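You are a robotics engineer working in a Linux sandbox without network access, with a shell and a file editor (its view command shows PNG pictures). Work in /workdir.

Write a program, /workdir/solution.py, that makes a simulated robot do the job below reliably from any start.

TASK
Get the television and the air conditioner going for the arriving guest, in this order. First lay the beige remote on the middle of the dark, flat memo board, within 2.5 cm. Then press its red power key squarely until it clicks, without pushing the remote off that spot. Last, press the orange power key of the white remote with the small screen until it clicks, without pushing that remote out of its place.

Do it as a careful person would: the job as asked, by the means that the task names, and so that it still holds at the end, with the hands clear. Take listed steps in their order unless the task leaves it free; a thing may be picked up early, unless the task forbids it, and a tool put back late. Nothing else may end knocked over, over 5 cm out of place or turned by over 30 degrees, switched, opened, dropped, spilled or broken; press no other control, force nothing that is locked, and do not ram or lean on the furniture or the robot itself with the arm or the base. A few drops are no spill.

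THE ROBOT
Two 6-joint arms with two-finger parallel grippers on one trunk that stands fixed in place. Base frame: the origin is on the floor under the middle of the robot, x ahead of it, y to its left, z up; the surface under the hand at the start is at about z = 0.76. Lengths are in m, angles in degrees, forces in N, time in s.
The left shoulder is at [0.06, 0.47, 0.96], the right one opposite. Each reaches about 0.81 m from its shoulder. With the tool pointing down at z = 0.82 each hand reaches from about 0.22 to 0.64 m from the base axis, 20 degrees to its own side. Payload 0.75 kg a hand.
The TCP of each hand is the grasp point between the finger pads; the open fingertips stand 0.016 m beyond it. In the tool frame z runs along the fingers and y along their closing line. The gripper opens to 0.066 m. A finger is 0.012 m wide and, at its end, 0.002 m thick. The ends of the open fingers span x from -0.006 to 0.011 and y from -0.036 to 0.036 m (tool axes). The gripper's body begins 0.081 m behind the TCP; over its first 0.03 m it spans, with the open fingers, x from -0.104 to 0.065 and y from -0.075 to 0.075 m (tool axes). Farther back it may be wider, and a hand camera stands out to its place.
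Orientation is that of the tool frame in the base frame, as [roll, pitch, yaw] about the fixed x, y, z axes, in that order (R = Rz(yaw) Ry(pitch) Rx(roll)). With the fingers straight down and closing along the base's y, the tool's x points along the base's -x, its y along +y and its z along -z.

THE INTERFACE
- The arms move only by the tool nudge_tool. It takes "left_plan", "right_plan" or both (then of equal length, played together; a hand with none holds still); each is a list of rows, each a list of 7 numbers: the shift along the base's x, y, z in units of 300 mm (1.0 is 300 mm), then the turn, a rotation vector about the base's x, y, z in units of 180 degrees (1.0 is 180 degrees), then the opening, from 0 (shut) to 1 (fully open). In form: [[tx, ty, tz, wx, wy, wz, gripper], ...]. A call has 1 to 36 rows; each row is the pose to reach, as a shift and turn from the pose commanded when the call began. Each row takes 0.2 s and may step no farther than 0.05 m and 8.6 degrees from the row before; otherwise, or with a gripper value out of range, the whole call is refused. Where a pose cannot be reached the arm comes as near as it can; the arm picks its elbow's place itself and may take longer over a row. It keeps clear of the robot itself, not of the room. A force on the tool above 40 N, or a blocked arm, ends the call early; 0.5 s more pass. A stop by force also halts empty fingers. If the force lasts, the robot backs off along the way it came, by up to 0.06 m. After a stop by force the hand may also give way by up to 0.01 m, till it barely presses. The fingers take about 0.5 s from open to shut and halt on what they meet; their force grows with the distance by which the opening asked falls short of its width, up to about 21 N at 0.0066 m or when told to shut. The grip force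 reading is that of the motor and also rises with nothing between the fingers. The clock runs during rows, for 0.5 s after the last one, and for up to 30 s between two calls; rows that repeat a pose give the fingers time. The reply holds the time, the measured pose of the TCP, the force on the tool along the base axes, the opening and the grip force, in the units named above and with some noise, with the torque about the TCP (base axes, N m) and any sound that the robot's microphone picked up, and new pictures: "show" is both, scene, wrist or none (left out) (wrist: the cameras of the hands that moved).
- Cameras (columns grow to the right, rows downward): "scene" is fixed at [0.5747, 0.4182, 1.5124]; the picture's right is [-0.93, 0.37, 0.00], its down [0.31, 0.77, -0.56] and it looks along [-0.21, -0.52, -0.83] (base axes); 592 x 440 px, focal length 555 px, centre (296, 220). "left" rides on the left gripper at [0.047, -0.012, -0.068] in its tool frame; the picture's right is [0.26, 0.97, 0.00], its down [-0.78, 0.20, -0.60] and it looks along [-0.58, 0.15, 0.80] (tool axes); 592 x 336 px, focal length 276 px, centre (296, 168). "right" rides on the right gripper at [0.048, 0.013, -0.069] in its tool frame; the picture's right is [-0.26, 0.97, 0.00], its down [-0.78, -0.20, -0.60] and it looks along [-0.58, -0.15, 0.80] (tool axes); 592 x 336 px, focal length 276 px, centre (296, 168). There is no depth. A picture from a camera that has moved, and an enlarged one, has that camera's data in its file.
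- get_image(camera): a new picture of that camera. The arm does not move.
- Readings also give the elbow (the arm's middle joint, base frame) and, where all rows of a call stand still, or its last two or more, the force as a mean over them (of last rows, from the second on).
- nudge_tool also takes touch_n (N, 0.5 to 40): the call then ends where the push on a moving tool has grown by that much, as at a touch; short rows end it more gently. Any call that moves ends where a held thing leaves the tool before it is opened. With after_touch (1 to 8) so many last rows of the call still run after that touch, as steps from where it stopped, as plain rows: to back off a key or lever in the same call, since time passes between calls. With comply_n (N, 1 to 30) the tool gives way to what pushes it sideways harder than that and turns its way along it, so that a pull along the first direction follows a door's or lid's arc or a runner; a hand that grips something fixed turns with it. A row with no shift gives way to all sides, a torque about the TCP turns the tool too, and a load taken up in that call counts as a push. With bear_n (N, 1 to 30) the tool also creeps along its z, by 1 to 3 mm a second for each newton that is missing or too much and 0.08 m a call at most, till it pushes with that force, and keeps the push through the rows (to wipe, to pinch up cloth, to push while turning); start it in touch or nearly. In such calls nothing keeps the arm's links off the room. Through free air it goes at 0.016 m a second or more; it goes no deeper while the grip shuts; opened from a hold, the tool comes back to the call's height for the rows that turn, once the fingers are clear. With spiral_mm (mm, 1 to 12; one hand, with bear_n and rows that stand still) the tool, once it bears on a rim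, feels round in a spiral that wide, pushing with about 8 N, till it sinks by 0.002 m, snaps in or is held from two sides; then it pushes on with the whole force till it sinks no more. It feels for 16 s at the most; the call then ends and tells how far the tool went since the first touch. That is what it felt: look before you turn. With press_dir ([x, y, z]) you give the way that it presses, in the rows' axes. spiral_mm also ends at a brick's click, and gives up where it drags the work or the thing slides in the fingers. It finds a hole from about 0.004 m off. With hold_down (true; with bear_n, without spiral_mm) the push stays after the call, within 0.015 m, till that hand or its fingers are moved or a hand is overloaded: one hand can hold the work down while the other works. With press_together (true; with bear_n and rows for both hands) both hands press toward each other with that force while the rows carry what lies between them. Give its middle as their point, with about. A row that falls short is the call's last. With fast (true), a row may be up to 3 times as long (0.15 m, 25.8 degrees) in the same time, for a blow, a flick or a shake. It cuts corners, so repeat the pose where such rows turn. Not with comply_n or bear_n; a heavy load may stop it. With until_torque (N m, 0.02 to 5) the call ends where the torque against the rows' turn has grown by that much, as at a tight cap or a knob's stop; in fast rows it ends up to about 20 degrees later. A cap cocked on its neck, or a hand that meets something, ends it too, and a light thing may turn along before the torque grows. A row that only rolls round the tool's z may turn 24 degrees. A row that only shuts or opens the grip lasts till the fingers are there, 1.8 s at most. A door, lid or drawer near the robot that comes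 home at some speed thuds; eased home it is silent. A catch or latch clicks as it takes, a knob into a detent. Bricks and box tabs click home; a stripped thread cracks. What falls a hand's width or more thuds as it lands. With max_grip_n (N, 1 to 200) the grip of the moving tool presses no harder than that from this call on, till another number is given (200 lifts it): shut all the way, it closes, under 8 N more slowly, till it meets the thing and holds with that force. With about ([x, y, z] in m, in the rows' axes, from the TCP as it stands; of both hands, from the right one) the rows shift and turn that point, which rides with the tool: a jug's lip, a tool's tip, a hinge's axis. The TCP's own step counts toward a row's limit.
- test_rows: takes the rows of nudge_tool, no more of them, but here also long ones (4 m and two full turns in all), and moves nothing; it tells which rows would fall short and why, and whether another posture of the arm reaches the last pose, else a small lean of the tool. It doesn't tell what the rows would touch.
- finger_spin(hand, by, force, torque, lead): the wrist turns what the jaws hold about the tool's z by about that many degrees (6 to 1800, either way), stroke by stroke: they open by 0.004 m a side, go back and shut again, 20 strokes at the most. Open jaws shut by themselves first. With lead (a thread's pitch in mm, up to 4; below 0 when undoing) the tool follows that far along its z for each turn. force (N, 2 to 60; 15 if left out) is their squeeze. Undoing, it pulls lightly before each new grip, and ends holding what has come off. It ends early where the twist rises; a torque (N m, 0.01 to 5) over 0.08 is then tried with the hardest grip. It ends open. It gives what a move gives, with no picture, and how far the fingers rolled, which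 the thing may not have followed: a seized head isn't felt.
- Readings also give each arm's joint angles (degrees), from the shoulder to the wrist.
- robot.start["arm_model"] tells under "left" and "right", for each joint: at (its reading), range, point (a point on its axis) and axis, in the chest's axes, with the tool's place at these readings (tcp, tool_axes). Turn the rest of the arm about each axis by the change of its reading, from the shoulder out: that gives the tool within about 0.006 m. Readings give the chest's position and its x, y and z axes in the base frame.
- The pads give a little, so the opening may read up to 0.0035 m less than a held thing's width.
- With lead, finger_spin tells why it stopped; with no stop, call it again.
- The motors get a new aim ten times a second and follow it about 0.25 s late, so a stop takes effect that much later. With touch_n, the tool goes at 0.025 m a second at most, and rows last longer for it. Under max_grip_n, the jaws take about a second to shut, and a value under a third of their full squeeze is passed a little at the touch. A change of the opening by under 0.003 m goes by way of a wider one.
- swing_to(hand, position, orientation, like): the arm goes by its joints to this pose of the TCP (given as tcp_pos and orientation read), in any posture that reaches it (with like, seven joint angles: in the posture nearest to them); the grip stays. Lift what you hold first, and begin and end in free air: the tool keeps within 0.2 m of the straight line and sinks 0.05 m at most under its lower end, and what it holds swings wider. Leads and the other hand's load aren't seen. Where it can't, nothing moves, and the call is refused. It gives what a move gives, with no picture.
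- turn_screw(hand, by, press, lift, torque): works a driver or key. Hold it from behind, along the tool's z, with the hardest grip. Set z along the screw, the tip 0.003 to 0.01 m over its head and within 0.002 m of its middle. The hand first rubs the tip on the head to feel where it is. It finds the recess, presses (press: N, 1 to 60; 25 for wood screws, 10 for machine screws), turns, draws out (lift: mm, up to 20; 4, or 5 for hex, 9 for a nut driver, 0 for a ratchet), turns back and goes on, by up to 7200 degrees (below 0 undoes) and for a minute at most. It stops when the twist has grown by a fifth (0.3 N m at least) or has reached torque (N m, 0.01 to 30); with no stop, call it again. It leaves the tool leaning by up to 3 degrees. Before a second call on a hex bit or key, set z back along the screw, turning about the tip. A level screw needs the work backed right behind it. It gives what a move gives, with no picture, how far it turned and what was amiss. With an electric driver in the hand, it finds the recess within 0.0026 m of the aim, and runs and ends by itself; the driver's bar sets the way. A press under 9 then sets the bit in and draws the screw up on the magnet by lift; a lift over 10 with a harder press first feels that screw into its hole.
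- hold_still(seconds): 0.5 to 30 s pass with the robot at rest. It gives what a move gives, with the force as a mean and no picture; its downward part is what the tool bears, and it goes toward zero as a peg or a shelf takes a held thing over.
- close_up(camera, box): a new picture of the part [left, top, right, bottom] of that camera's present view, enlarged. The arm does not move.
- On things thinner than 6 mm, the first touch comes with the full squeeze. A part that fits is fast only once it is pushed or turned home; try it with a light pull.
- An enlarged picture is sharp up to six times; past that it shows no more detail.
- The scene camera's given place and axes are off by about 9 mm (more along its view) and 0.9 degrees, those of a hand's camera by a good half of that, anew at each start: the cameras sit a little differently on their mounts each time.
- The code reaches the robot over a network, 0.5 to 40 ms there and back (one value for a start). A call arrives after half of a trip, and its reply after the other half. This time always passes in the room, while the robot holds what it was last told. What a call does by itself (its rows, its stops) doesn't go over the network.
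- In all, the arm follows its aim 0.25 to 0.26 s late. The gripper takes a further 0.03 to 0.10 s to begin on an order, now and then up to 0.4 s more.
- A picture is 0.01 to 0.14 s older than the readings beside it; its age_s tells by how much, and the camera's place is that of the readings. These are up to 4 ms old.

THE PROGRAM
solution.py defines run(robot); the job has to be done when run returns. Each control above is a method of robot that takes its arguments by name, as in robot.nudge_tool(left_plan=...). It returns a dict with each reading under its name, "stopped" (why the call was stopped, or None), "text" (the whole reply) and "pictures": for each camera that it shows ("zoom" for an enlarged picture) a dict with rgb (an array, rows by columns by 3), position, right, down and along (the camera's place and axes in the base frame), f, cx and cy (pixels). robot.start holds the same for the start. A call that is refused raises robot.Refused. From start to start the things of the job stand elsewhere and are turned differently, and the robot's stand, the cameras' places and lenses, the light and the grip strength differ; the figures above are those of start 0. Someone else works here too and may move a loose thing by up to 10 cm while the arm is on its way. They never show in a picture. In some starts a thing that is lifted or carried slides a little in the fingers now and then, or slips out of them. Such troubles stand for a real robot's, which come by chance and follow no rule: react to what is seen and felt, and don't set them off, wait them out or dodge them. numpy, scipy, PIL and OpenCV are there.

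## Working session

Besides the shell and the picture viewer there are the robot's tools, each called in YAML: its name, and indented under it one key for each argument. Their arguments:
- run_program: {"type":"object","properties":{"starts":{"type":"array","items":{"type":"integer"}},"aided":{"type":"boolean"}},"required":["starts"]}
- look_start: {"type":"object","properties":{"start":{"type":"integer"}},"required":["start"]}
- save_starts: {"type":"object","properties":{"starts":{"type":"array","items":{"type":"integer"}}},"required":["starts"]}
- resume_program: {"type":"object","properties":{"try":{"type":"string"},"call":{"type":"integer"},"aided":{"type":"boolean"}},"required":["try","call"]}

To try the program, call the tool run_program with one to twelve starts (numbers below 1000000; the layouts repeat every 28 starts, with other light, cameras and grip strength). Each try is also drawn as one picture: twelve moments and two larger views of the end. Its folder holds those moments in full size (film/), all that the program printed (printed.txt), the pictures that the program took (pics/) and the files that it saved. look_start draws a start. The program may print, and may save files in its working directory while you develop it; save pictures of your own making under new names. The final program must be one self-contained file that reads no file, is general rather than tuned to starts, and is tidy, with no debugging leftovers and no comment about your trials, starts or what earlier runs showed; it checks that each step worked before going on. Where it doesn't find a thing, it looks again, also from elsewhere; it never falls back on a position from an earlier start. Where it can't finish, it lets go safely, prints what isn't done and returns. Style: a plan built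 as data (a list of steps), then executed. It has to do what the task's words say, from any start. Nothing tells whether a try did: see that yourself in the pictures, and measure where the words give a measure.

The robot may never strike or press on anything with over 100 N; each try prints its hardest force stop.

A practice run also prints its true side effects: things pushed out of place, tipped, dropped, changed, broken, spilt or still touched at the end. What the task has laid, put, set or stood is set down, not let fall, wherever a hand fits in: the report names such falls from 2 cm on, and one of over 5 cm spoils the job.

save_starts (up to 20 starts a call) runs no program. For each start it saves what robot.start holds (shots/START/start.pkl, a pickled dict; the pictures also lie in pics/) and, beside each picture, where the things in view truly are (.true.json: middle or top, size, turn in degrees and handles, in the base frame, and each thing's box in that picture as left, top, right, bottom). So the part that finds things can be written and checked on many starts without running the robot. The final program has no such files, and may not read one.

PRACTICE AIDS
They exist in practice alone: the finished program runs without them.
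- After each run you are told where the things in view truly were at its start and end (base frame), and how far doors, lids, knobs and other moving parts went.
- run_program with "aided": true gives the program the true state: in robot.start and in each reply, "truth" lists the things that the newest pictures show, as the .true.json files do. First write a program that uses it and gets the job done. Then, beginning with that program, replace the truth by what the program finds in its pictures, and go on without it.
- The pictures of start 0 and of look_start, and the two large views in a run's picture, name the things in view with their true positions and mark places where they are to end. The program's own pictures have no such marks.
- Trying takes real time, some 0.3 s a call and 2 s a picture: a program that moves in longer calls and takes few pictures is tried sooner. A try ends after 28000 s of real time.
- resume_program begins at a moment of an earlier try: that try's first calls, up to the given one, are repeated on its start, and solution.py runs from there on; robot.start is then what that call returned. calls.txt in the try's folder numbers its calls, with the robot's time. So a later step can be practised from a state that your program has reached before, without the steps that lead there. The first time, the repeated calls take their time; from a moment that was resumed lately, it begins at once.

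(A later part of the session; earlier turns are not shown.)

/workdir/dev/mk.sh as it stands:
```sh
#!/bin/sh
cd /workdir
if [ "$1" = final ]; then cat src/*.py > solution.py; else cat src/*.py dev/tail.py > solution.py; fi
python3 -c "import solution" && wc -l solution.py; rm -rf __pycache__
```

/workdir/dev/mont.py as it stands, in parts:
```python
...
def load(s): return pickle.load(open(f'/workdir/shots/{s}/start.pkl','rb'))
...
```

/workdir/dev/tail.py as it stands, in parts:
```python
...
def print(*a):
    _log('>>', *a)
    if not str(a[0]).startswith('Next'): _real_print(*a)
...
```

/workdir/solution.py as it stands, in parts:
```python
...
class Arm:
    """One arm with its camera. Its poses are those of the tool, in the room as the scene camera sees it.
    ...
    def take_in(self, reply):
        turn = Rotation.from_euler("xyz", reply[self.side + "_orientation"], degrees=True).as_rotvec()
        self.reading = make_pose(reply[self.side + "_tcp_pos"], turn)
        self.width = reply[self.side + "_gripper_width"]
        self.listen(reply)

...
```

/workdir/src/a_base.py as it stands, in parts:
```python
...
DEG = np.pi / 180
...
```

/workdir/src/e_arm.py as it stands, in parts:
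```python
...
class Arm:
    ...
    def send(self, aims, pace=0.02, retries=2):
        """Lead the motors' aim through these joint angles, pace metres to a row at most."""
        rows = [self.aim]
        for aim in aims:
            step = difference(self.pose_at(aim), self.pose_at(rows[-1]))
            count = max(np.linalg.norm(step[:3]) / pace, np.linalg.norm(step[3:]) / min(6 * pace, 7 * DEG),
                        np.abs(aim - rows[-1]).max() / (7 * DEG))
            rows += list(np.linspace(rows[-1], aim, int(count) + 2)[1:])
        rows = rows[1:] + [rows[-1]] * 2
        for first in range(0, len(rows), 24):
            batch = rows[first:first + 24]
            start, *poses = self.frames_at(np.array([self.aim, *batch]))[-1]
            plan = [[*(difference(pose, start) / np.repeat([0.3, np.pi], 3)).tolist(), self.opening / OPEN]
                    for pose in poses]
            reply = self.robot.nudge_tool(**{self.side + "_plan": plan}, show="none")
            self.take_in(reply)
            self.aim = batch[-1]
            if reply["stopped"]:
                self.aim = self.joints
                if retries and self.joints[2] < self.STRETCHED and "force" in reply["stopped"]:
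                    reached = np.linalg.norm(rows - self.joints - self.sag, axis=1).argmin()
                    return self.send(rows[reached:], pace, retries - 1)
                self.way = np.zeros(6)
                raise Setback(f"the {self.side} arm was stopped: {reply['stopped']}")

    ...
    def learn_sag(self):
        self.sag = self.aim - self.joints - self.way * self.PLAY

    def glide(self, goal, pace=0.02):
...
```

```bash
cd /workdir; cat src/b_models.py src/c_vision.py
```

```text
# ---------------------------------------------------------------- what the things look like

# Directions in RGB along which the inside of an outline differs from its outside.
PALE = [(0, 1, 0), (0.7, 0, -0.7)]
DARK = [(-0.5, -0.8, -0.3)]
WARM = [(0.2, -0.7, -0.7)]
SLATE = [(-0.8, 0.2, 0.55)]
TAN = [(0, 1, 0)]
WHITE = [(0.3, 0.3, 0.3)]
BLACK = [(-1, 0, 0)]

SCREEN = (0.0491, 0)  # the middle of the white remote's screen


@dataclass
class Part:
    """A convex solid, and the colour steps (inside minus outside) that may mark its outline."""
    points: np.ndarray
    steps: list
    cut_z: float = -1.0  # below this the solid is only a cut through something larger


@dataclass(eq=False)
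class Thing:
    """Origin: the middle of its underside; x runs along its length."""
    name: str
    size: tuple
    parts: list
    key: tuple = None  # the middle of the power key's top
    key_hue: float = None
    telling: int = 150  # so many points of its outlines must be in view to recognise it


def rounded_ring(length, width, radius, z, middle=(0, 0)):
    angle = np.concatenate([np.linspace(k, k + 1, 5) for k in range(4)]) * np.pi / 2
    sx, sy = np.repeat([1, -1, -1, 1], 5), np.repeat([1, 1, -1, -1], 5)
    return np.c_[middle[0] + sx * (length / 2 - radius) + radius * np.cos(angle),
                 middle[1] + sy * (width / 2 - radius) + radius * np.sin(angle), np.full(20, z)]


def slab(size, radius, bevel, steps):
    length, width, height = size
    levels = [(0, 1), (0.3, 0.3), (1, 0)]
    rings = [rounded_ring(length - 2 * inset * bevel, width - 2 * inset * bevel, radius - inset * bevel, z)
             for depth, inset in levels for z in (depth * bevel, height - depth * bevel)]
    return Part(np.vstack(rings), steps)


def button(middle, length, width, radius, foot, top, steps):
    return Part(np.vstack([rounded_ring(length, width, radius, z, middle) for z in (foot, top)]), steps)


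def tv_remote():
    size, foot, top = (0.148, 0.0398, 0.0165), 0.0165, 0.0177
    parts = [slab(size, 0.006, 0.003, PALE),
             button((0.063, -0.0108), 0.0081, 0.0092, 0.003, foot, top, WARM),
             button((0.063, 0.0108), 0.0061, 0.0092, 0.003, foot, top, DARK)]
    parts += [button((x, y), 0.0096, 0.0091, 0.003, foot, top, DARK)
              for x in (0.048, 0.0355) for y in (-0.0115, 0, 0.0115)]
    return Thing("beige remote", size, parts, key=(0.063, -0.0108, top), key_hue=0.22)


def ac_remote():
    size, foot, top = (0.1578, 0.0446, 0.0185), 0.0185, 0.0197
    parts = [slab(size, 0.0083, 0.0022, PALE),
             button((-0.030, -0.0095), 0.0092, 0.0126, 0.0032, foot, top, WARM),
             button(SCREEN, 0.0395, 0.0337, 0.0001, foot, foot + 0.0002, DARK),
             button(SCREEN, 0.0347, 0.0298, 0.0001, foot, foot + 0.0004, DARK)]
    parts += [button((x, y), 0.0094, 0.0127, 0.0032, foot, top, DARK)
              for x in (-0.051, -0.030, -0.011, 0.008) for y in (-0.0095, 0.0095) if x != -0.030 or y > 0]
    return Thing("white remote", size, parts, key=(-0.030, -0.0095, top), key_hue=0.46)


def memo_board():
    size = (0.172, 0.110, 0.008)
    return Thing("memo board", size, [slab(size, 0.007, 0.0015, SLATE)], telling=60)


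def wooden_tray():
    corners = [(end * x, side * y, z) for end in (1, -1) for side in (1, -1)
               for x, y, z in ((0.208, 0.138, 0), (0.21, 0.14, 0.044), (0.21, 0.065, 0.062))]
    return Thing("tray", (0.42, 0.28, 0.044), [Part(np.array(corners), TAN)])


def water_bottle():
    parts = [button((0, 0), 0.03, 0.03, 0.015, 0.163, 0.178, WHITE),
             button((0, 0), 0.058, 0.058, 0.029, 0, 0.15, [])]
    return Thing("bottle", (0.058, 0.058, 0.178), parts)


TV, AC, BOARD, TRAY, BOTTLE = tv_remote(), ac_remote(), memo_board(), wooden_tray(), water_bottle()


def finger(width, side, sections):
    """Corners of one finger in the tool's frame, from sections (z, x range, y range off its inner face)."""
    return np.array([[x, side * (width / 2 + y), z] for z, xs, ys in sections for x in xs for y in ys])


FINGER_END = (0.0025, 0, 0.016)  # midway between the fingertips, in the tool's frame
FINGERTIP = [(0.016, (-0.0024, 0.0075), (0, 0.0021)), (-0.009, (-0.0115, 0.0127), (0.0022, 0.0125))]
WHOLE_FINGER = [(0.016, (-0.003, 0.008), (0, 0.0025)), (-0.024, (-0.018, 0.018), (0.003, 0.02)),
                (-0.044, (-0.026, 0.029), (0.004, 0.026))]


def fingertips(width):
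    return [Part(finger(width, side, FINGERTIP), BLACK, cut_z=-0.0085) for side in (1, -1)]


# ---------------------------------------------------------------- pictures and outline fitting

class View:
    """A picture with its camera's pose (x right, y down, z ahead)."""

    def __init__(self, picture, pose=None):
        self.rgb = cv2.GaussianBlur(picture["rgb"].astype(np.float32), (0, 0), 0.7)
        self.pose = camera_pose(picture) if pose is None else pose
        self.f = picture["f"]
        self.centre = np.array([picture["cx"], picture["cy"]]) - 0.5
        self.clear = np.zeros(self.rgb.shape[:2], np.uint8)
        self.clear[2:-2, 2:-2] = 1
        self.hidden = []

    def pixels(self, points):
        local = (points - self.pose[:3, 3]) @ self.pose[:3, :3]
        return self.centre + self.f * local[..., :2] / np.maximum(local[..., 2:], 0.005)

    def on_level(self, pixels, z):
        """Where the rays through these pixels meet the height z."""
        flat = (np.asarray(pixels, float) - self.centre) / self.f
        rays = flat @ self.pose[:3, :2].T + self.pose[:3, 2]
        return self.pose[:3, 3] + rays * (z - self.pose[2, 3]) / rays[..., 2:]

    def sample(self, pixels, image=None):
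        pixels = np.clip(pixels, -9, 9999).astype(np.float32)
        return cv2.remap(self.rgb if image is None else image, pixels, None, cv2.INTER_LINEAR)

    def colours(self, points):
        return self.sample(self.pixels(points)[None])[0]

    def shows(self, points):
        return self.sample(self.pixels(points)[None], self.clear)[0] > 0

    def hide(self, points, margin=3):
        """Leave out what lies behind the convex solid with these corners."""
        self.hidden.append(points)
        hull = cv2.convexHull(np.clip(self.pixels(points), -9999, 9999).astype(np.int32))
        cv2.fillConvexPoly(self.clear, hull, 0)
        cv2.polylines(self.clear, [hull], True, 0, 2 * margin)


def camera_pose(picture):
    pose = make_pose(picture["position"])
    axes = np.array([picture["right"], picture["down"], picture["along"]]).T
    pose[:3, :3] = Rotation.from_matrix(axes).as_matrix()
    return pose


def outline(view, pose, part):
    """Evenly spread points of a part's outline that are in view: own coordinates, pixels, normals."""
    pixels = view.pixels(transform(pose, part.points))
    start = cv2.convexHull(pixels.astype(np.float32), returnPoints=False)[:, 0]
    end = np.roll(start, -1)
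    sides = pixels[end] - pixels[start]
    lengths = np.linalg.norm(sides, axis=1) + 1e-9
    reached = np.cumsum(lengths)
    marks = np.arange(0, reached[-1], np.clip(np.sqrt(reached[-1]) / 4, 2, 10))
    side = np.searchsorted(reached, marks)
    share = 1 - (reached[side] - marks)[:, None] / lengths[side, None]
    depth = (transform(pose, part.points) - view.pose[:3, 3]) @ view.pose[:3, 2]
    near, far = np.maximum(depth[start[side], None], 0.005), np.maximum(depth[end[side], None], 0.005)
    weight = share * near / (share * near + (1 - share) * far)
    points = (1 - weight) * part.points[start[side]] + weight * part.points[end[side]]
    spots = pixels[start[side]] + share * sides[side]
    normals = sides[side, ::-1] * [1, -1] / lengths[side, None]
    seen = (view.sample(spots[None], view.clear)[0] > 0) & (points[:, 2] > part.cut_z)
    return points[seen], spots[seen], normals[seen]


def edge_offsets(view, spots, normals, steps, reach):
    """How far along each normal the fitting colour step lies, in pixels; nan where there is none."""
    along = np.arange(-reach - 1.5, reach + 1.6, 0.5)
    rays = spots[:, None] + along[:, None] * normals[:, None]
    aside = normals[:, None, ::-1] * [1, -1]
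    colours = sum(view.sample(rays + k * aside) for k in (-1, 0, 1)) / 3
    strength = ((colours[:, :-4] - colours[:, 4:]) @ np.array(steps).T).max(-1)
    strength *= view.sample(rays[:, 2:-2], view.clear)
    before, here, after = strength[:, :-2], strength[:, 1:-1], strength[:, 2:]
    along = along[3:-3]
    merit = np.where((here > before) & (here >= after) & (here > 6),
                     np.sqrt(np.abs(here)) * np.exp(-0.7 * (along / reach) ** 2), 0)
    best = np.arange(len(spots)), merit.argmax(1)
    bend = np.minimum(before[best] - 2 * here[best] + after[best], -1e-6)
    offsets = along[best[1]] + 0.25 * (before[best] - after[best]) / bend
    return np.where(merit[best] > 0, offsets, np.nan)


def match_edges(views, pose, parts, reach):
    """Per view: outline points, their normals, the edges found for them and their parts' numbers."""
    matches = []
    for view in views:
        found = [(np.zeros((0, 3)), np.zeros((0, 2)), np.zeros((0, 2)), np.zeros(0, int))]
        for number, part in enumerate(parts):
            points, spots, normals = outline(view, pose, part)
            if len(points):
                offsets = edge_offsets(view, spots, normals, part.steps, reach(view))
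                found.append((points, normals, spots + offsets[:, None] * normals, np.full(len(points), number)))
        matches.append([np.concatenate(column) for column in zip(*found)])
    return matches


def edge_errors(views, pose, matches):
    return np.concatenate([((view.pixels(transform(pose, points)) - edges) * normals).sum(1)
                           for view, (points, normals, edges, _) in zip(views, matches)])


@dataclass
class Fit:
    pose: np.ndarray
    seen: np.ndarray
    matched: np.ndarray

    def share(self):
        """The share of the visible outline that lies on an edge of the picture."""
        return self.matched.sum() / max(self.seen.sum(), 1)

    def merit(self):
        """Like share, but lower where little is in view."""
        return self.matched.sum() / (self.seen.sum() + 10)


def fit_outlines(views, parts, guess, spread, doubt):
    """The pose near guess at which the parts' outlines lie on the pictures' edges.

    spread: how freely each of the six coordinates may leave guess; doubt: how far off it may be.
    """
    pose, spread = guess, np.asarray(spread)
    distance = np.linalg.norm(point_of(guess, parts[0].points.mean(0)) - views[0].pose[:3, 3])
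    for shrink in (1, 1, 0.7, 0.5, 0.35, 0.25, 0.15, 0.1, 0, 0):
        def reach(view):
            return np.ceil(np.clip(shrink * doubt * view.f / distance, 2, 40))
        matches = match_edges(views, pose, parts, reach)
        slack = np.concatenate([np.full(len(match[0]), 0.3 * reach(view)) for view, match in zip(views, matches)])
        for _ in range(3):
            errors = edge_errors(views, pose, matches)
            slopes = np.array([edge_errors(views, adjusted(pose, step), matches) - errors
                               for step in np.eye(6) * 1e-5]).T / 1e-5
            good = np.isfinite(errors)
            weights = 0.3 / (slack[good] ** 2 + errors[good] ** 2)
            normal = slopes[good].T * weights @ slopes[good] + np.diag(spread ** -2.0)
            pull = slopes[good].T @ (weights * errors[good]) + difference(pose, guess) / spread ** 2
            pose = adjusted(pose, -np.linalg.solve(normal, pull))
    numbers = np.concatenate([match[3] for match in matches])
    limits = np.concatenate([np.full(len(match[0]), max(1.0, 0.0004 * view.f / distance))
                             for view, match in zip(views, matches)])
    close = np.abs(np.nan_to_num(edge_errors(views, pose, matches), nan=99)) < limits
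    return Fit(pose, np.bincount(numbers, minlength=len(parts)), np.bincount(numbers[close], minlength=len(parts)))
```

```bash
cd /workdir; cat src/d_search.py; cat dev/sm.py; ls runs | tail -20
```

```text
# ---------------------------------------------------------------- searching a picture for things

# How freely a fit may shift along x, y, z and turn about them.
FREE = (0.02, 0.02, 0.02, 0.06, 0.06, 0.1)
LEVEL = (0.02, 0.02, 0.002, 0.005, 0.005, 0.1)


def redness(rgb):
    return (rgb[..., 0] - rgb[..., 1]) / (rgb[..., 0] + rgb[..., 1] + 8)


def paleness(rgb):
    return np.log(rgb[..., 1] + 10) - 3 * np.clip(redness(rgb), 0.08, 0.4)


def slateness(rgb):
    return -3 * np.clip(redness(rgb), 0.02, 0.3) - np.clip((rgb[..., 1] - 120) / 80, 0, 0.5)


def hue(rgb):
    """0 for red, 1 for yellow; glare and shade leave it as it is."""
    return (rgb[..., 1] - rgb[..., 2]) / np.maximum(rgb[..., 0] - rgb[..., 2], 1)


def warmth(rgb):
    return (rgb[..., 0] - rgb[..., 2]) / (rgb[..., 0] + rgb[..., 2] + 8)


def tanness(rgb):
    strong = np.clip((warmth(rgb) - 0.15) / 0.08, 0, 1)
    return strong * np.clip(2 - np.abs(hue(rgb) - 0.52) / 0.09, 0, 1)


def is_mahogany(rgb):
    return (rgb[..., 0] - rgb[..., 2] > 0.12 * rgb[..., 0] + 5) & (hue(rgb) < 0.4)


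def likely_places(view, colour, size, z, radius, count, yaws=np.arange(0, 180, 6) * DEG, least=0.25):
    """Level poses at which a box of this size stands out in colour from all that is around it.

    They lie within radius of the desk's middle, and at least the given share of the box is in view.
    """
    length, width, height = size
    cell = max(width / 40, 0.002)
    rim = 0.007 + height / 4
    axis = np.arange(-radius - length / 2 - rim, radius + length / 2 + rim, cell)
    cells = np.stack(np.meshgrid(axis, axis, [0.0]), -1)[:, :, 0]
    feature = colour(view.rgb)
    found = []
    for yaw in yaws:
        points = transform(flat_pose(*DESK_MIDDLE[:2], z, yaw), cells)
        foot, top = (view.pixels(points + share * height * UP) for share in (0.2, 0.9))
        known = np.float32(view.sample(foot, view.clear) * view.sample(top, view.clear))
        value = np.minimum(view.sample(foot, feature), view.sample(top, feature)) * known

        def mean(long, wide):
            window = (int(long / cell) | 1, int(wide / cell) | 1)
            share = cv2.blur(known, window)
            return np.where(share > least, cv2.blur(value, window) / np.maximum(share, 1e-3), np.nan)

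        ends, flanks = mean(0.008, 0.8 * width), mean(0.9 * length, 0.008)
        around = [np.roll(strip, sign * round((span / 2 + rim) / cell), across)
                  for strip, span, across in ((ends, length, 1), (flanks, width, 0)) for sign in (1, -1)]
        known_sides = np.isfinite(around).sum(0)
        usual = np.nansum(around, 0) / np.maximum(known_sides, 1)
        score = mean(0.95 * length, 0.9 * width) - (np.fmax.reduce(around) + usual) / 2
        near = np.linalg.norm(points[..., :2] - DESK_MIDDLE[:2], axis=-1) < radius
        score = np.where(near & (known_sides >= 2) & np.isfinite(score), score, 0).astype(np.float32)
        peaks = (score == cv2.dilate(score, np.ones((9, 9)))) & (score > 0.1)
        found += [(s, *p[:2], yaw) for s, p in zip(score[peaks], points[peaks])]
    places = []
    for _, x, y, yaw in sorted(found, reverse=True):
        pose = flat_pose(x, y, z, yaw)
        if len(places) < count and all(gap_between(pose, other) > 0.8 * width for other in places):
            places.append(pose)
    return places


def rough_fit(view, thing, place):
    """The best fit of the thing around a likely place, either way round."""
    guesses = [place @ flat_pose(slide, 0, 0, (turn + flip) * DEG)
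               for slide, turn, flip in product((0, -0.018, 0.018), (0, -10, 10), (0, 180))]
    level = max((fit_outlines([view], thing.parts, guess, LEVEL, 0.01) for guess in guesses), key=Fit.merit)
    return max(level, fit_outlines([view], thing.parts, level.pose, FREE, 0.008), key=Fit.merit)


def best_fit(view, thing, guesses, doubt=0.008, least=20):
    """The pose near one of the guesses at which the thing is surely seen, or None.

    Where little of it is in view, its height and tilt are taken largely on trust.
    """
    in_view = sum(len(outline(view, guesses[0], part)[0]) for part in thing.parts)
    fits = [fit_outlines([view], thing.parts, guess, FREE if in_view > 75 else LEVEL, doubt) for guess in guesses]
    fits = [fit for fit in fits if fit.seen.sum() >= least and fit.share() > 0.6 and fit.pose[2, 2] > 0.9
            and key_looks_right(view, thing, fit.pose)]
    return max(fits, key=Fit.merit).pose if fits else None


def key_looks_right(view, thing, pose):
    """False if the power key's place is in view and doesn't show the key's colour."""
    if thing.key is None:
        return True
    spots = transform(pose, thing.key + 0.002 * np.array([(0, 0, 0), (1, 0, 0), (-1, 0, 0), (0, 1, 0), (0, -1, 0)]))
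    colour = np.median(view.colours(spots), axis=0)
    return not view.shows(spots).all() or (warmth(colour) > 0.18 and abs(hue(colour) - thing.key_hue) < 0.2)


def enlarge(robot, camera, view, points):
    """A close-up of the part of the view that holds these points."""
    pixels, size = view.pixels(points), np.array(view.clear.shape[::-1])
    half = size * np.clip((np.ptp(pixels, axis=0) / size).max() * 0.65, 0.09, 0.5)
    middle = np.clip((pixels.min(0) + pixels.max(0)) / 2, half, size - half)
    box = np.r_[middle - half, middle + half].round().astype(int).tolist()
    closer = View(robot.close_up(camera=camera, box=box)["pictures"]["zoom"], view.pose)
    for solid in view.hidden:
        closer.hide(solid, 6)
    return closer


@dataclass
class Sighting:
    view: View
    pose: np.ndarray


def find_thing(robot, camera, view, thing):
    """Search the whole desk for a thing and confirm it in a close-up; None if it isn't in view."""
    colour = slateness if thing is BOARD else paleness
    fits = []
    for place in likely_places(view, colour, thing.size, DESK_Z, 0.36, 14):
        if len(fits) < 4 or max(map(Fit.merit, fits)) < 0.75:
            fits.append(rough_fit(view, thing, place))
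    for fit in sorted(fits, key=Fit.merit, reverse=True)[:3]:
        closer = enlarge(robot, camera, view, transform(fit.pose, thing.parts[0].points))
        guesses = [fit.pose @ flat_pose(slide, 0, 0, flip)
                   for slide, flip in product((0, -0.01, 0.01, -0.02, 0.02), (0, np.pi))]
        pose = best_fit(closer, thing, guesses, 0.005, thing.telling)
        if pose is not None:
            return Sighting(closer, pose)
    return None


def put_on_level(sighting, thing, z):
    """The level pose at height z that the camera sees in the same direction."""
    view, pose = sighting.view, sighting.pose
    top = view.on_level(view.pixels(point_of(pose, thing.size[2] * UP)), z + thing.size[2])
    return flat_pose(top[0], top[1], z, yaw_of(pose))


def screen_is_on(sighting):
    """True if the white remote's screen shows tall digits, False for flat dashes, None if it can't be read."""
    steps = np.arange(-0.011, 0.011, 0.0005)
    across, along = grid(steps, steps)
    points = transform(sighting.pose, np.c_[along, across, 0 * along] + (*SCREEN, AC.size[2]))
    if not sighting.view.shows(points).all():
        return None
    lines = 1 + sighting.view.colours(points).mean(1).reshape(len(steps), -1)
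    ink = 1 - np.percentile(lines, 10, axis=1) / np.median(lines)
    return np.mean(ink > ink.max() / 2) > 0.3 if ink.max() > 0.1 else None


def find_tray(view):
    """The tray's pose, from the outline of the tan patch that it makes; a corner of it is enough."""
    tan = cv2.morphologyEx(tanness(view.rgb), cv2.MORPH_OPEN, np.ones((5, 5)))
    painted = copy(view)
    painted.rgb = cv2.GaussianBlur(np.dstack([100 * tan] * 3), (0, 0), 0.7)
    places = [place for yaws in np.arange(0, 180, 7.5).reshape(4, -1) * DEG for least in (0.25, 0.06)
              for place in likely_places(view, tanness, TRAY.size, DESK_Z, 0.7, 2, yaws, least)]
    fit = max((fit_outlines([painted], TRAY.parts, place, LEVEL, 0.035) for place in places),
              key=Fit.merit, default=None)
    return levelled(fit.pose, DESK_Z) if fit and fit.share() > 0.5 else None


def find_wall(view):
    """The pose of the face of the desk's back wall (x points out of it), from its rear top edge."""
    x, yaw = grid(np.arange(0.15, 0.5, 0.002), np.arange(-8, 8.1, 0.5) * DEG)
    along = np.arange(-0.6, 0.6, 0.01)
    wood = cv2.GaussianBlur(np.float32(is_mahogany(view.rgb)), (0, 0), 1.0)
    score = 0
    for side in (1, -1):
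        edge = np.c_[np.full_like(along, side * 0.004 - WALL_THICKNESS), along, np.full_like(along, WALL_HEIGHT)]
        pixels = view.pixels(transform(flat_pose(x, 0, DESK_Z, yaw), edge))
        score = score + side * np.where(view.sample(pixels, view.clear), view.sample(pixels, wood), np.nan)
    score = np.nansum(score, 1)
    best = score.argmax()
    return flat_pose(x[best], 0, DESK_Z, yaw[best]) if score[best] > 12 else None


def find_bottles(view):
    """Bottles show as a round white lid over a column that hides the desk."""
    column = np.array(grid((-0.015, 0.015), (-0.015, 0.015), np.arange(0.01, 0.13, 0.01))).T
    places = []
    for lid in likely_places(view, paleness, (0.028, 0.028, 0.015), DESK_Z + 0.163, 0.45, 14, [0.0]):
        fit = fit_outlines([view], BOTTLE.parts[:1], levelled(lid, DESK_Z), [0.01, 0.01] + [0.001] * 4, 0.006)
        is_white = view.colours(transform(fit.pose, [BOTTLE.size[2] * UP])).min() > 150
        if is_white and fit.share() > 0.6 and np.mean(redness(view.colours(transform(fit.pose, column))) < 0.2) > 0.8:
            places.append(levelled(fit.pose, DESK_Z))
    return places


def find_wall_fittings(view, wall):
    """The stretches (from, to) along the wall in which something pale covers it."""
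    along, up = np.meshgrid(np.arange(-0.6, 0.6, 0.004), np.arange(0.06, 0.11, 0.005))
    pixels = view.pixels(transform(wall, np.dstack([0 * up, along, up])))
    colours = view.sample(pixels)
    covered = (~is_mahogany(colours) & (colours[..., 1] > 60) & (view.sample(pixels, view.clear) > 0)).mean(0) > 0.5
    ends = along[0, np.flatnonzero(np.diff(np.r_[0, covered[:-1], 0]))].reshape(-1, 2)
    return [(start, end) for start, end in ends if end - start > 0.02]


def find_clutter(view, wall):
    """A map of the desk before the wall: how far each cell is from anything but bare wood."""
    out, along = np.meshgrid(np.arange(0, 0.6, MAP_CELL), np.arange(-0.5, 0.5, MAP_CELL), indexing="ij")
    pixels = view.pixels(transform(wall, np.dstack([out, along, np.full_like(out, 0.008)])))
    covered = ~is_mahogany(view.sample(pixels)) & (view.sample(pixels, view.clear) > 0)
    covered &= view.sample(pixels)[..., 1] > 25
    covered = cv2.morphologyEx(np.uint8(covered), cv2.MORPH_OPEN, np.ones((5, 5)))
    return MAP_CELL * (cv2.distanceTransform(1 - covered, cv2.DIST_L2, 5) - 1)
import sys,glob,re
for d in sorted(glob.glob('/workdir/runs/%03d_*'%int(sys.argv[1]))):
    print('==',d.split('/')[-1])
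    for l in open(d+'/log.txt'):
        l=l.rstrip()
        if re.search(r'Setback|Giving|Not done|STOP|CARRY|PUSH|NOT SEEN|Traceback|Error',l) and 'click None' not in l.replace('click, click','XX'): print(l[:150])
        elif 'approached' in l: print(re.sub(r' +',' ',l)[:110])
        elif 'SURVEY' in l: last=l
        elif ' hold ' in l and max(abs(float(x)) for x in re.search(r'hold \[(.*)\]',l)[1].split())>2: print(l[:100])
    fs=[float(x) for x in re.findall(r'OK (0\.\d\d)',open(d+'/log.txt').read())]
    print('gap',re.search(r'gap (\S+)',last)[1],'min share',min(fs),'NOs',open(d+'/log.txt').read().count(' NO '))
018_start28
019_start0
019_start28
019_start56
020_start29
020_start30
020_start32
020_start33
021_start35
021_start36
021_start37
021_start38
021_start39
021_start40
021_start41
021_start42
021_start43
021_start45
022_start28
022_start31
```

```bash
cd /workdir; cat dev/tail_press.py | head -80; grep -n -E "glide|STOP|rise" runs/022_start31/log.txt | tail -50 | cut -c1-170
```

```text
_G = [0]
def _stroke(arm, point):
    sl = arm.slopes(point); w = -sl[1, :2] @ sl[4, :2] / (sl[4, :2] @ sl[4, :2])
    dq = arm.TILT + _G[0] * w * np.eye(6)[4]
    return dq, dq @ sl
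def _le(arm, point, goal):
    down = _stroke(arm, point)[1]; offset = goal - point_of(arm.pose, point)
    return offset - down * offset[2] / down[2]
Arm.landing_error = _le
def _run(robot):
    job = Job(robot); job.survey(); job.align()
    thing = AC
    for _k in range(_ROUNDS):
        job.survey()
        cost, arm, tool = job.best_press(thing)
        corner, key = pressing_corner(tool), point_of(job.room.places[thing], thing.key)
        job.approach(arm, thing, tool, 0)
        scene = View(robot.start['pictures']['scene'], job.scene_pose)
        _shot = lambda: (enlarge(robot, 'scene', scene, transform(job.room.places[AC], AC.parts[0].points)).pose, len(robot.LOG) - 1)
        _EV.append(dict(call=0, reset=job.room.places[AC]))
        for strat in _STRATS * _N:
            try:
                _G[0] = strat[0]
                job.take_aim(arm, thing, corner, key, 0.01)
                n0 = len(robot.LOG); h = point_of(arm.pose, corner)[2] - key[2]
                dq, down = _stroke(arm, corner)
                try: arm.send([arm.aim + dq * (h + strat[2]) / -down[2]], strat[1], 0)
                except Setback: pass
                err = arm.landing_error(corner, key); depth = point_of(arm.pose, corner)[2] - key[2]; F = _F(arm)
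                n1 = len(robot.LOG)
                arm.rise(0.025)
                arm.glide(above(tool, 0.028))
                s2 = _shot()
                heard = [sum(str(r.get('heard')).count('click') for n, k, r in part) for part in (robot.LOG[n0:n1], robot.LOG[n1:])]
                _EV.append(dict(call=len(robot.LOG) - 1, exp=strat, heard=heard, shots=(s2,), place=job.room.places[AC], err=err, depth=depth, F=F))
                _log('EXP', strat, heard, 'h %.1f' % (h * 1e3), 'err', err[:2] * 1e3, 'depth %.1f' % (depth * 1e3), F)
            except Setback as e:
                _log('EXP aim failed', e); arm.rise(0.02); arm.glide(above(tool, 0.028)); job.look_at(arm, thing, 0.012)
    job.survey()
_ROUNDS = 2
_N = 7
_STRATS = [(0, 0.002, 0.011), (1, 0.002, 0.011), (2, 0.002, 0.011)]
67:[56 98]   rise [558.8  72.2 823.1]
68:[57 100]   glide err [-1.3  0.4 -1.4  0.3  0.  -0.2] F [-20.7  19.8   0.5]
77:[63 105]   rise [554.7  75.1 836.3]
78:[64 107]   glide err [ 1.4 -1.3 -0.2 -0.5 -0.5 -0.1] F [ 2.6 -1.9  3.8]
87:[70 115]    HEARD/STOP click, click None
88:[71 117]    HEARD/STOP click None
89:[71 117]   rise [556.7  73.8 829.9]
90:[72 118]   glide err [-0.7  0.  -3.8  0.2  0.5  0.3] F [-23.4  20.6   1.5]
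114:[90 136]    HEARD/STOP click None
115:[91 138]   rise [556.1  73.9 827.9]
116:[92 140]   glide err [-1.7  1.4 -3.8  0.3  0.2  0.1] F [-21.4  18.6   0.5]
129:[101 149]    HEARD/STOP click None
130:[102 151]   rise [553.2  77.  830.7]
131:[103 152]   glide err [-1.7 -1.1 -3.5  0.4  0.4 -0.3] F [-19.1  17.    0.3]
138:[108 158]    HEARD/STOP click None
139:[109 160]   rise [550.9  77.6 826. ]
140:[110 162]   glide err [-1.8  0.6 -3.2  0.1  0.5  0.3] F [-19.9  16.6   1.1]
160:[121 169]   rise [551.5  76.8 834.9]
161:[122 171]   glide err [-3.9  2.7 -6.4  0.5  0.6 -0.2] F [ 2.7 -3.1  3.2]
171:[128 177]   rise [552.3  75.6 835.4]
172:[129 179]   glide err [-18.2  13.4  -3.8  -0.4  -0.3   0.3] F [-1.5  1.7  1.1]
180:[135 186]   rise [551.4  77.  845.3]
181:[136 188]   glide err [-0.9  1.   1.   0.  -0.2 -0.4] F [ 0.8 -0.3  4.2]
188:[141 194]    HEARD/STOP click, click None
189:[142 196]    HEARD/STOP click, click None
190:[142 196]   rise [549.5  76.3 822.7]
191:[143 197]   glide err [-0.9  0.9  0.6 -0.2  0.1  0.2] F [-19.1  16.2   0.4]
199:[148 201]   rise [556.8  73.1 838. ]
200:[149 203]   glide err [-2.5  3.3 -6.8  0.9  0.7 -0.3] F [ 7.  -4.2  2.6]
209:[155 211]    HEARD/STOP click None
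210:[156 212]   rise [551.1  76.2 831.2]
211:[157 214]   glide err [-5.6  5.8 -1.2 -0.1  0.1  0.4] F [-18.4  13.2   2.1]
230:[167 220]   rise [552.8  78.1 837. ]
231:[168 222]   glide err [ -8.    6.1 -11.4   0.6   0.3  -0.2] F [11.1 -8.9 -0.4]
239:[173 228]    HEARD/STOP click None
240:[174 230]    HEARD/STOP click, click None
241:[174 230]   rise [555.2  75.1 834.9]
242:[175 232]   glide err [-16.3  13.  -22.4   1.1   1.8   0.2] F [ 3.4 -3.2 -6.4]
257:[181 233]   rise [540.   84.7 851.4]
258:[182 235]   glide err [-17.   14.6 -24.2   1.6   1.8  -0.1] F [ 23.  -18.1  -4. ]
274:[188 238]   rise [537.8  87.5 842.3]
275:[189 239]   glide err [-25.3  19.9 -28.7   1.3   2.2  -0.8] F [ 21.3 -18.5  -4.8]
291:[195 242]   rise [530.6  95.6 841. ]
292:[196 244]   glide err [-58.   47.3 -26.2   0.9   1.5   0. ] F [ 17.5 -14.9  -5.9]
299:[199 246]   rise [496.3 121.4 841.7]
300:[200 249]   glide err [-157.9  128.6  -21.9   -1.6    0.7   -0. ] F [ 24.  -14.7  -7. ]
307:[203 251]   rise [390.1 203.8 835.9]
308:[204 253]    HEARD/STOP thud stopped in row 7 (left hand): the force on the tool passed its limit at 48 N (the readings are from after the stop); the commanded pose i
327:    _log('EXP aim failed', e); arm.rise(0.02); arm.glide(above(tool, 0.028)); job.look_at(arm, thing, 0.012)
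332:  File "solution.py", line 764, in glide
```

```bash
cd /workdir; sed -n 195,275p runs/022_start31/log.txt | grep -v "fit \|anchor" | cut -c1-170; cat > /tmp/q.py <<'E'
import pickle,numpy as np
np.set_printoptions(precision=1,suppress=True,linewidth=200)
L,E=pickle.load(open('/workdir/runs/022_start31/log.pkl','rb'))
for i,(n,k,r) in enumerate(L):
    if 155<=i<=190 and n=='nudge_tool':
        p=k.get('left_plan')
        print(i,len(p),np.array(p[-1][:3])*300,np.array(p[-1][3:6])*180,np.array(r['left_joint angles']),r['text'][:100].replace('\n',' '))
E
python3 /tmp/q.py
```

```text
[146 200]   lineup [-0.2  0.1  0. ] h 14.7 of 16
[147 200]   NOT SEEN white remote
[147 200] EXP aim failed the white remote isn't where it was
[148 201]   rise [556.8  73.1 838. ]
[149 203]   glide err [-2.5  3.3 -6.8  0.9  0.7 -0.3] F [ 7.  -4.2  2.6]
[151 205]     steer [ 6.9 -6.2 -3.2] [544.1  83.7 800. ]
[152 206]     steer [ 0.8 -0.8 -2.6] [544.6  83.1 798.9]
[153 208]     steer [ 0.5 -0.4 -1.9] [544.7  83.2 788.5]
[153 208]   lineup [ 0.9 -0.9  0. ] h 8.8 of 16
[155 211]    HEARD/STOP click None
[156 212]   rise [551.1  76.2 831.2]
[157 214]   glide err [-5.6  5.8 -1.2 -0.1  0.1  0.4] F [-18.4  13.2   2.1]
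[158 214] EXP (1, 0.002, 0.011) [1, 0] h 8.8 err [-1.6  1.5] depth -0.4 [ 14.6 -11.6   7. ]
[159 215]     steer [-1.   0.1 -6.5] [537.5  89.3 796.7]
[160 216]     steer [ 3.8 -3.4 -0.6] [540.7  85.8 795.9]
[161 218]     steer [ 1.1 -0.4 -0.1] [539.5  86.1 786.5]
[161 218]   lineup [ 4.4 -2.5  0. ] h 6.8 of 16
[162 218]   lineup [ 5.5 -3.2  0. ] h 7.2 of 12
[164 219]     steer [ 5.  -2.9  0. ] [541.8  85.8 782.5]
[164 219]   lineup [ 3.1 -3.   0. ] h 2.8 of 10
[165 219]   lineup [ 3. -3.  0.] h 2.9 of 10
[166 219] EXP aim failed the left hand doesn't settle over the white remote
[167 220]   rise [552.8  78.1 837. ]
[168 222]   glide err [ -8.    6.1 -11.4   0.6   0.3  -0.2] F [11.1 -8.9 -0.4]
[170 224]     steer [10.2 -7.9  0. ] [547.2  80.9 801.6]
[171 225]     steer [ 1.5 -1.3 -3.5] [547.1  80.9 789.5]
[171 225]   lineup [ 0.4 -0.3  0. ] h 9.8 of 16
[173 228]    HEARD/STOP click None
[174 230]    HEARD/STOP click, click None
[174 230]   rise [555.2  75.1 834.9]
[175 232]   glide err [-16.3  13.  -22.4   1.1   1.8   0.2] F [ 3.4 -3.2 -6.4]
[176 232] EXP (0, 0.002, 0.011) [1, 2] h 10.0 err [-0.2 -2.4] depth 0.9 [-20.3  16.6   3.2]
[176 232]   lineup [ 16.9 -13.3   0. ] h 5.7 of 16
[177 232]   lineup [ 17.6 -12.6   0. ] h 6.2 of 12
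[178 232]   lineup [ 17.5 -12.6   0. ] h 6.2 of 10
[179 232]   lineup [ 17.5 -12.6   0. ] h 6.2 of 10
[180 232] EXP aim failed the left hand doesn't settle over the white remote
[181 233]   rise [540.   84.7 851.4]
[182 235]   glide err [-17.   14.6 -24.2   1.6   1.8  -0.1] F [ 23.  -18.1  -4. ]
[183 235]   lineup [ 16.8 -14.7   0. ] h 3.2 of 16
[184 235]   lineup [ 16.9 -14.6   0. ] h 3.2 of 12
[185 235]   lineup [ 16.9 -14.6   0. ] h 3.2 of 10
[186 235]   lineup [ 16.9 -14.6   0. ] h 3.2 of 10
[187 235] EXP aim failed the left hand doesn't settle over the white remote
[188 238]   rise [537.8  87.5 842.3]
[189 239]   glide err [-25.3  19.9 -28.7   1.3   2.2  -0.8] F [ 21.3 -18.5  -4.8]
155 12 [ -0.2   0.  -19.9] [ 0.2  0.3 -0.1] [ 39.9  69.9   0.   24.1  -4.9  70.8 -10. ] clock: 210.6 left_tcp_pos: [0.5718, 0.0627, 0.7945] left_orientation: [172.4, 14.1, 128.2] left_wris
156 6 [ 7.5 -6.3 67.1] [-3.  -3.6 -0. ] [ 39.9  68.4   0.   20.7  -4.7  74.2 -10. ] clock: 212.3 left_tcp_pos: [0.5749, 0.0595, 0.8293] left_orientation: [172.2, 15.6, 128.4] left_wris
157 6 [-12.6  14.  -36.9] [3.8 5.8 1.6] [39.7 69.1  0.  20.1 -4.4 78.4 -9.3] clock: 214.0 left_tcp_pos: [0.5654, 0.0696, 0.8217] left_orientation: [173.5, 11.6, 130.0] left_wris
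159 4 [-3.5 -1.6 -9.9] [ 0.5  0.6 -0.3] [39.7 69.3  0.  21.4 -4.3 77.7 -9.1] clock: 215.3 left_tcp_pos: [0.5633, 0.0708, 0.8118] left_orientation: [173.8, 10.8, 130.1] left_wris
160 3 [ 3.4 -3.1 -0.4] [-0.8 -1.  -0.1] [39.8 70.7  0.  18.7 -4.2 77.9 -9.3] clock: 216.4 left_tcp_pos: [0.5663, 0.0675, 0.8111] left_orientation: [173.7, 11.8, 129.9] left_wris
161 3 [ 1.  -0.4 -0.1] [-0.2 -0.2  0. ] [39.8 70.8  0.  20.3 -4.2 76.5 -9.2] clock: 217.6 left_tcp_pos: [0.5652, 0.0677, 0.8016] left_orientation: [173.8, 11.5, 129.9] left_wris
164 3 [ 6.3 -0.2  0.3] [-0.9 -1.2  0.2] [39.7 70.8  0.  21.4 -4.2 74.5 -9.1] clock: 218.8 left_tcp_pos: [0.5684, 0.0668, 0.7974] left_orientation: [173.6, 12.4, 129.8] left_wris
167 5 [ 8.5 -7.1 53.5] [-3.1 -3.7 -0. ] [39.6 70.4  0.  15.7 -4.3 77.1 -9.5] clock: 220.4 left_tcp_pos: [0.5776, 0.0606, 0.8347] left_orientation: [172.8, 15.9, 129.6] left_wris
168 5 [-16.7   9.4 -42.5] [ 5.   4.5 -0.8] [40.  68.8  0.  22.6 -5.  76.2 -9.6] clock: 221.9 left_tcp_pos: [0.564, 0.0691, 0.8111] left_orientation: [172.9, 11.3, 129.1] left_wrist
170 4 [10.4 -4.2 -2.7] [-1.9 -2.3 -0. ] [40.  69.7  0.  20.2 -5.1 74.7 -9.6] clock: 224.0 left_tcp_pos: [0.5731, 0.0621, 0.8171] left_orientation: [172.2, 14.3, 128.7] left_wris
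171 3 [ 1.3 -1.1 -3.5] [-0.3 -0.3 -0.1] [40.  69.4  0.  23.  -5.1 72.  -9.6] clock: 225.1 left_tcp_pos: [0.5729, 0.0621, 0.805] left_orientation: [172.1, 14.4, 128.5] left_wrist
173 13 [ -4.    3.3 -21.1] [ 1.2  1.4 -0. ] [39.9 70.2  0.  23.  -5.1 72.2 -9.9] clock: 228.2 left_tcp_pos: [0.5716, 0.0649, 0.7959] left_orientation: [172.3, 13.4, 128.5] left_wris
174 6 [ 11.9 -10.   71.1] [-4.2 -5.   0. ] [ 39.9  68.7   0.   19.6  -4.9  73.5 -10. ] clock: 229.9 left_tcp_pos: [0.5798, 0.0571, 0.833] left_orientation: [171.7, 17.0, 128.3] left_wrist
175 6 [-23.   16.  -41.4] [4.4 7.  1.1] [39.9 66.1  0.  29.7 -4.5 73.7 -8.7] clock: 231.7 left_tcp_pos: [0.5555, 0.0755, 0.8005] left_orientation: [173.9, 9.7, 130.1] left_wrist
181 5 [ 6.7 -5.6 49.2] [-2.8 -3.3  0. ] [39.8 62.7  0.  27.9 -4.2 74.5 -9. ] clock: 233.4 left_tcp_pos: [0.5647, 0.0677, 0.8491] left_orientation: [173.4, 14.1, 129.8] left_wris
182 7 [-10.4   8.  -56.8] [ 2.7  1.4 -1.1] [39.9 62.3  0.  38.1 -5.3 67.4 -8.9] clock: 235.3 left_tcp_pos: [0.5549, 0.0781, 0.7983] left_orientation: [172.8, 11.2, 129.0] left_wris
188 5 [ 7.2 -6.1 49. ] [-2.8 -3.3  0. ] [40.  58.5  0.  38.1 -5.4 67.  -8.8] clock: 237.6 left_tcp_pos: [0.5622, 0.0705, 0.8408] left_orientation: [171.9, 15.3, 128.7] left_wris
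189 6 [-13.6  13.6 -48.5] [ 1.1  2.7 -1. ] [39.8 57.6  0.  48.4 -4.6 60.4 -9.8] clock: 239.3 left_tcp_pos: [0.5463, 0.0834, 0.7946] left_orientation: [173.2, 12.6, 127.9] left_wris
```

```bash
cd /workdir; dev/mk.sh final; cat > /tmp/q.py <<'E'
import pickle,numpy as np,sys
sys.path.insert(0,'/workdir')
import solution as S
np.set_printoptions(precision=1,suppress=True,linewidth=200)
L,E=pickle.load(open('/workdir/runs/022_start31/log.pkl','rb'))
class R: start=L[0][2]
a=S.Arm(R,'left')
print(a.links, R.start['arm_model']['left']['range'])
for i,(n,k,r) in enumerate(L):
    if i in (0,56,57,70,155,156,167,175,189):
        a.take_in(r); print(i,np.array(r['left_joint angles']),a.joints/S.DEG)
print(L[167][2]['text'])
E
python3 /tmp/q.py; grep -h "travel\|glide" runs/021_*/log.txt | python3 -c "
import sys,re,numpy as np
d={'travel':[],'glide':[]}
for l in sys.stdin:
    v=[float(x) for x in re.search(r'err \[(.*?)\]',l)[1].split()]
    d['travel' if 'travel' in l else 'glide'].append(np.linalg.norm(v[:3]))
for k,v in d.items(): print(k,len(v),np.percentile(v,[50,90,99,100]))"
```

```text
1474 solution.py
[0.3 0.3 0.2] [[-175.0, 175.0], [-104.0, 70.0], [0.0, 0.0], [2.0, 178.0], [-175.0, 175.0], [-105.0, 126.0], [-175.0, 175.0]]
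0 [53.3 23.9  0.  64.3  0.1 92.6 53.3] [-53.3  35.1  53.2  -0.   92.6 -53.3]
56 [39.8 57.3  0.  44.5 -4.4 60.7 -9.8] [-39.8  68.5  33.2   4.4  60.6   9.8]
57 [ 40.1  58.    0.   41.9  -4.6  68.  -10. ] [-40.1  69.2  30.8   4.6  67.9  10. ]
70 [ 39.7  61.1   0.   41.7  -4.3  61.1 -10.4] [-39.7  72.4  30.5   4.2  61.   10.4]
155 [ 39.9  69.9   0.   24.1  -4.9  70.8 -10. ] [-39.9  80.9  13.2   4.8  70.6  10. ]
156 [ 39.9  68.4   0.   20.7  -4.7  74.2 -10. ] [-39.9  79.5   9.7   4.7  74.   10. ]
167 [39.6 70.4  0.  15.7 -4.3 77.1 -9.5] [-39.6  81.3   5.1   4.2  76.7   9.5]
175 [39.9 66.1  0.  29.7 -4.5 73.7 -8.7] [-39.9  77.2  18.9   4.5  73.4   8.6]
189 [39.8 57.6  0.  48.4 -4.6 60.4 -9.8] [-39.7  68.8  37.1   4.6  60.4   9.8]
clock: 220.4
left_tcp_pos: [0.5776, 0.0606, 0.8347]
left_orientation: [172.8, 15.9, 129.6]
left_wrist_force: [0.4, -0.4, -7.2]
left_mean force: [0.66, -1.36, -7.32]
left_wrist_torque: [-0.25, -0.24, 0.01]
left_gripper_width: 0.0
left_gripper_force: 16.2
left_joint angles: [39.6, 70.4, 0.0, 15.7, -4.3, 77.1, -9.5]
left_elbow: [0.2915, 0.2768, 1.0024]
right_tcp_pos: [0.1822, -0.4672, 1.0908]
right_orientation: [179.9, 2.2, 179.6]
right_wrist_force: [-0.3, 0.2, 0.8]
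right_mean force: [-0.12, 0.42, 0.1]
right_wrist_torque: [-0.02, 0.03, 0.0]
right_gripper_width: 0.0661
right_gripper_force: 0.1
right_joint angles: [1.3, -46.1, 0.0, 120.7, 0.0, 103.3, 1.6]
right_elbow: [-0.1137, -0.4759, 1.2111]
left joints allow a turn about the tool's z of: [160.0, -180.0]
chest position: [-0.0001, -0.0001, 0.9601]
chest axes: [[1.0, 0.0, 0.0], [0.0, 1.0, 0.0], [0.0, 0.0, 1.0]]
travel 163 [ 6.35688603 19.13128577 23.04987546 24.06034081]
glide 162 [1.81933846 3.73600216 6.0125989  6.73943618]
```

```bash
cd /workdir; cp -r src src_ctx5; python3 - <<'E'
p='src/e_arm.py'; s=open(p).read()
s=s.replace('''        self.sag = self.aim - self.joints - self.way * self.PLAY
''','''        """Note how far the joints rest off their aims. What exceeds a likely sag is taken as a miscount of the aim."""
        rest = self.joints + self.way * self.PLAY
        self.sag = self.USUAL_SAG + np.clip(self.aim - rest - self.USUAL_SAG, -3 * DEG, 3 * DEG)
        self.aim = rest + self.sag
''')
s=s.replace('''        for aim in aims:
            step =''','''        for aim in np.maximum(aims, self.LOW - 12 * DEG):
            step =''')
open(p,'w').write(s)
E
dev/mk.sh
```

```text
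1554 solution.py
```

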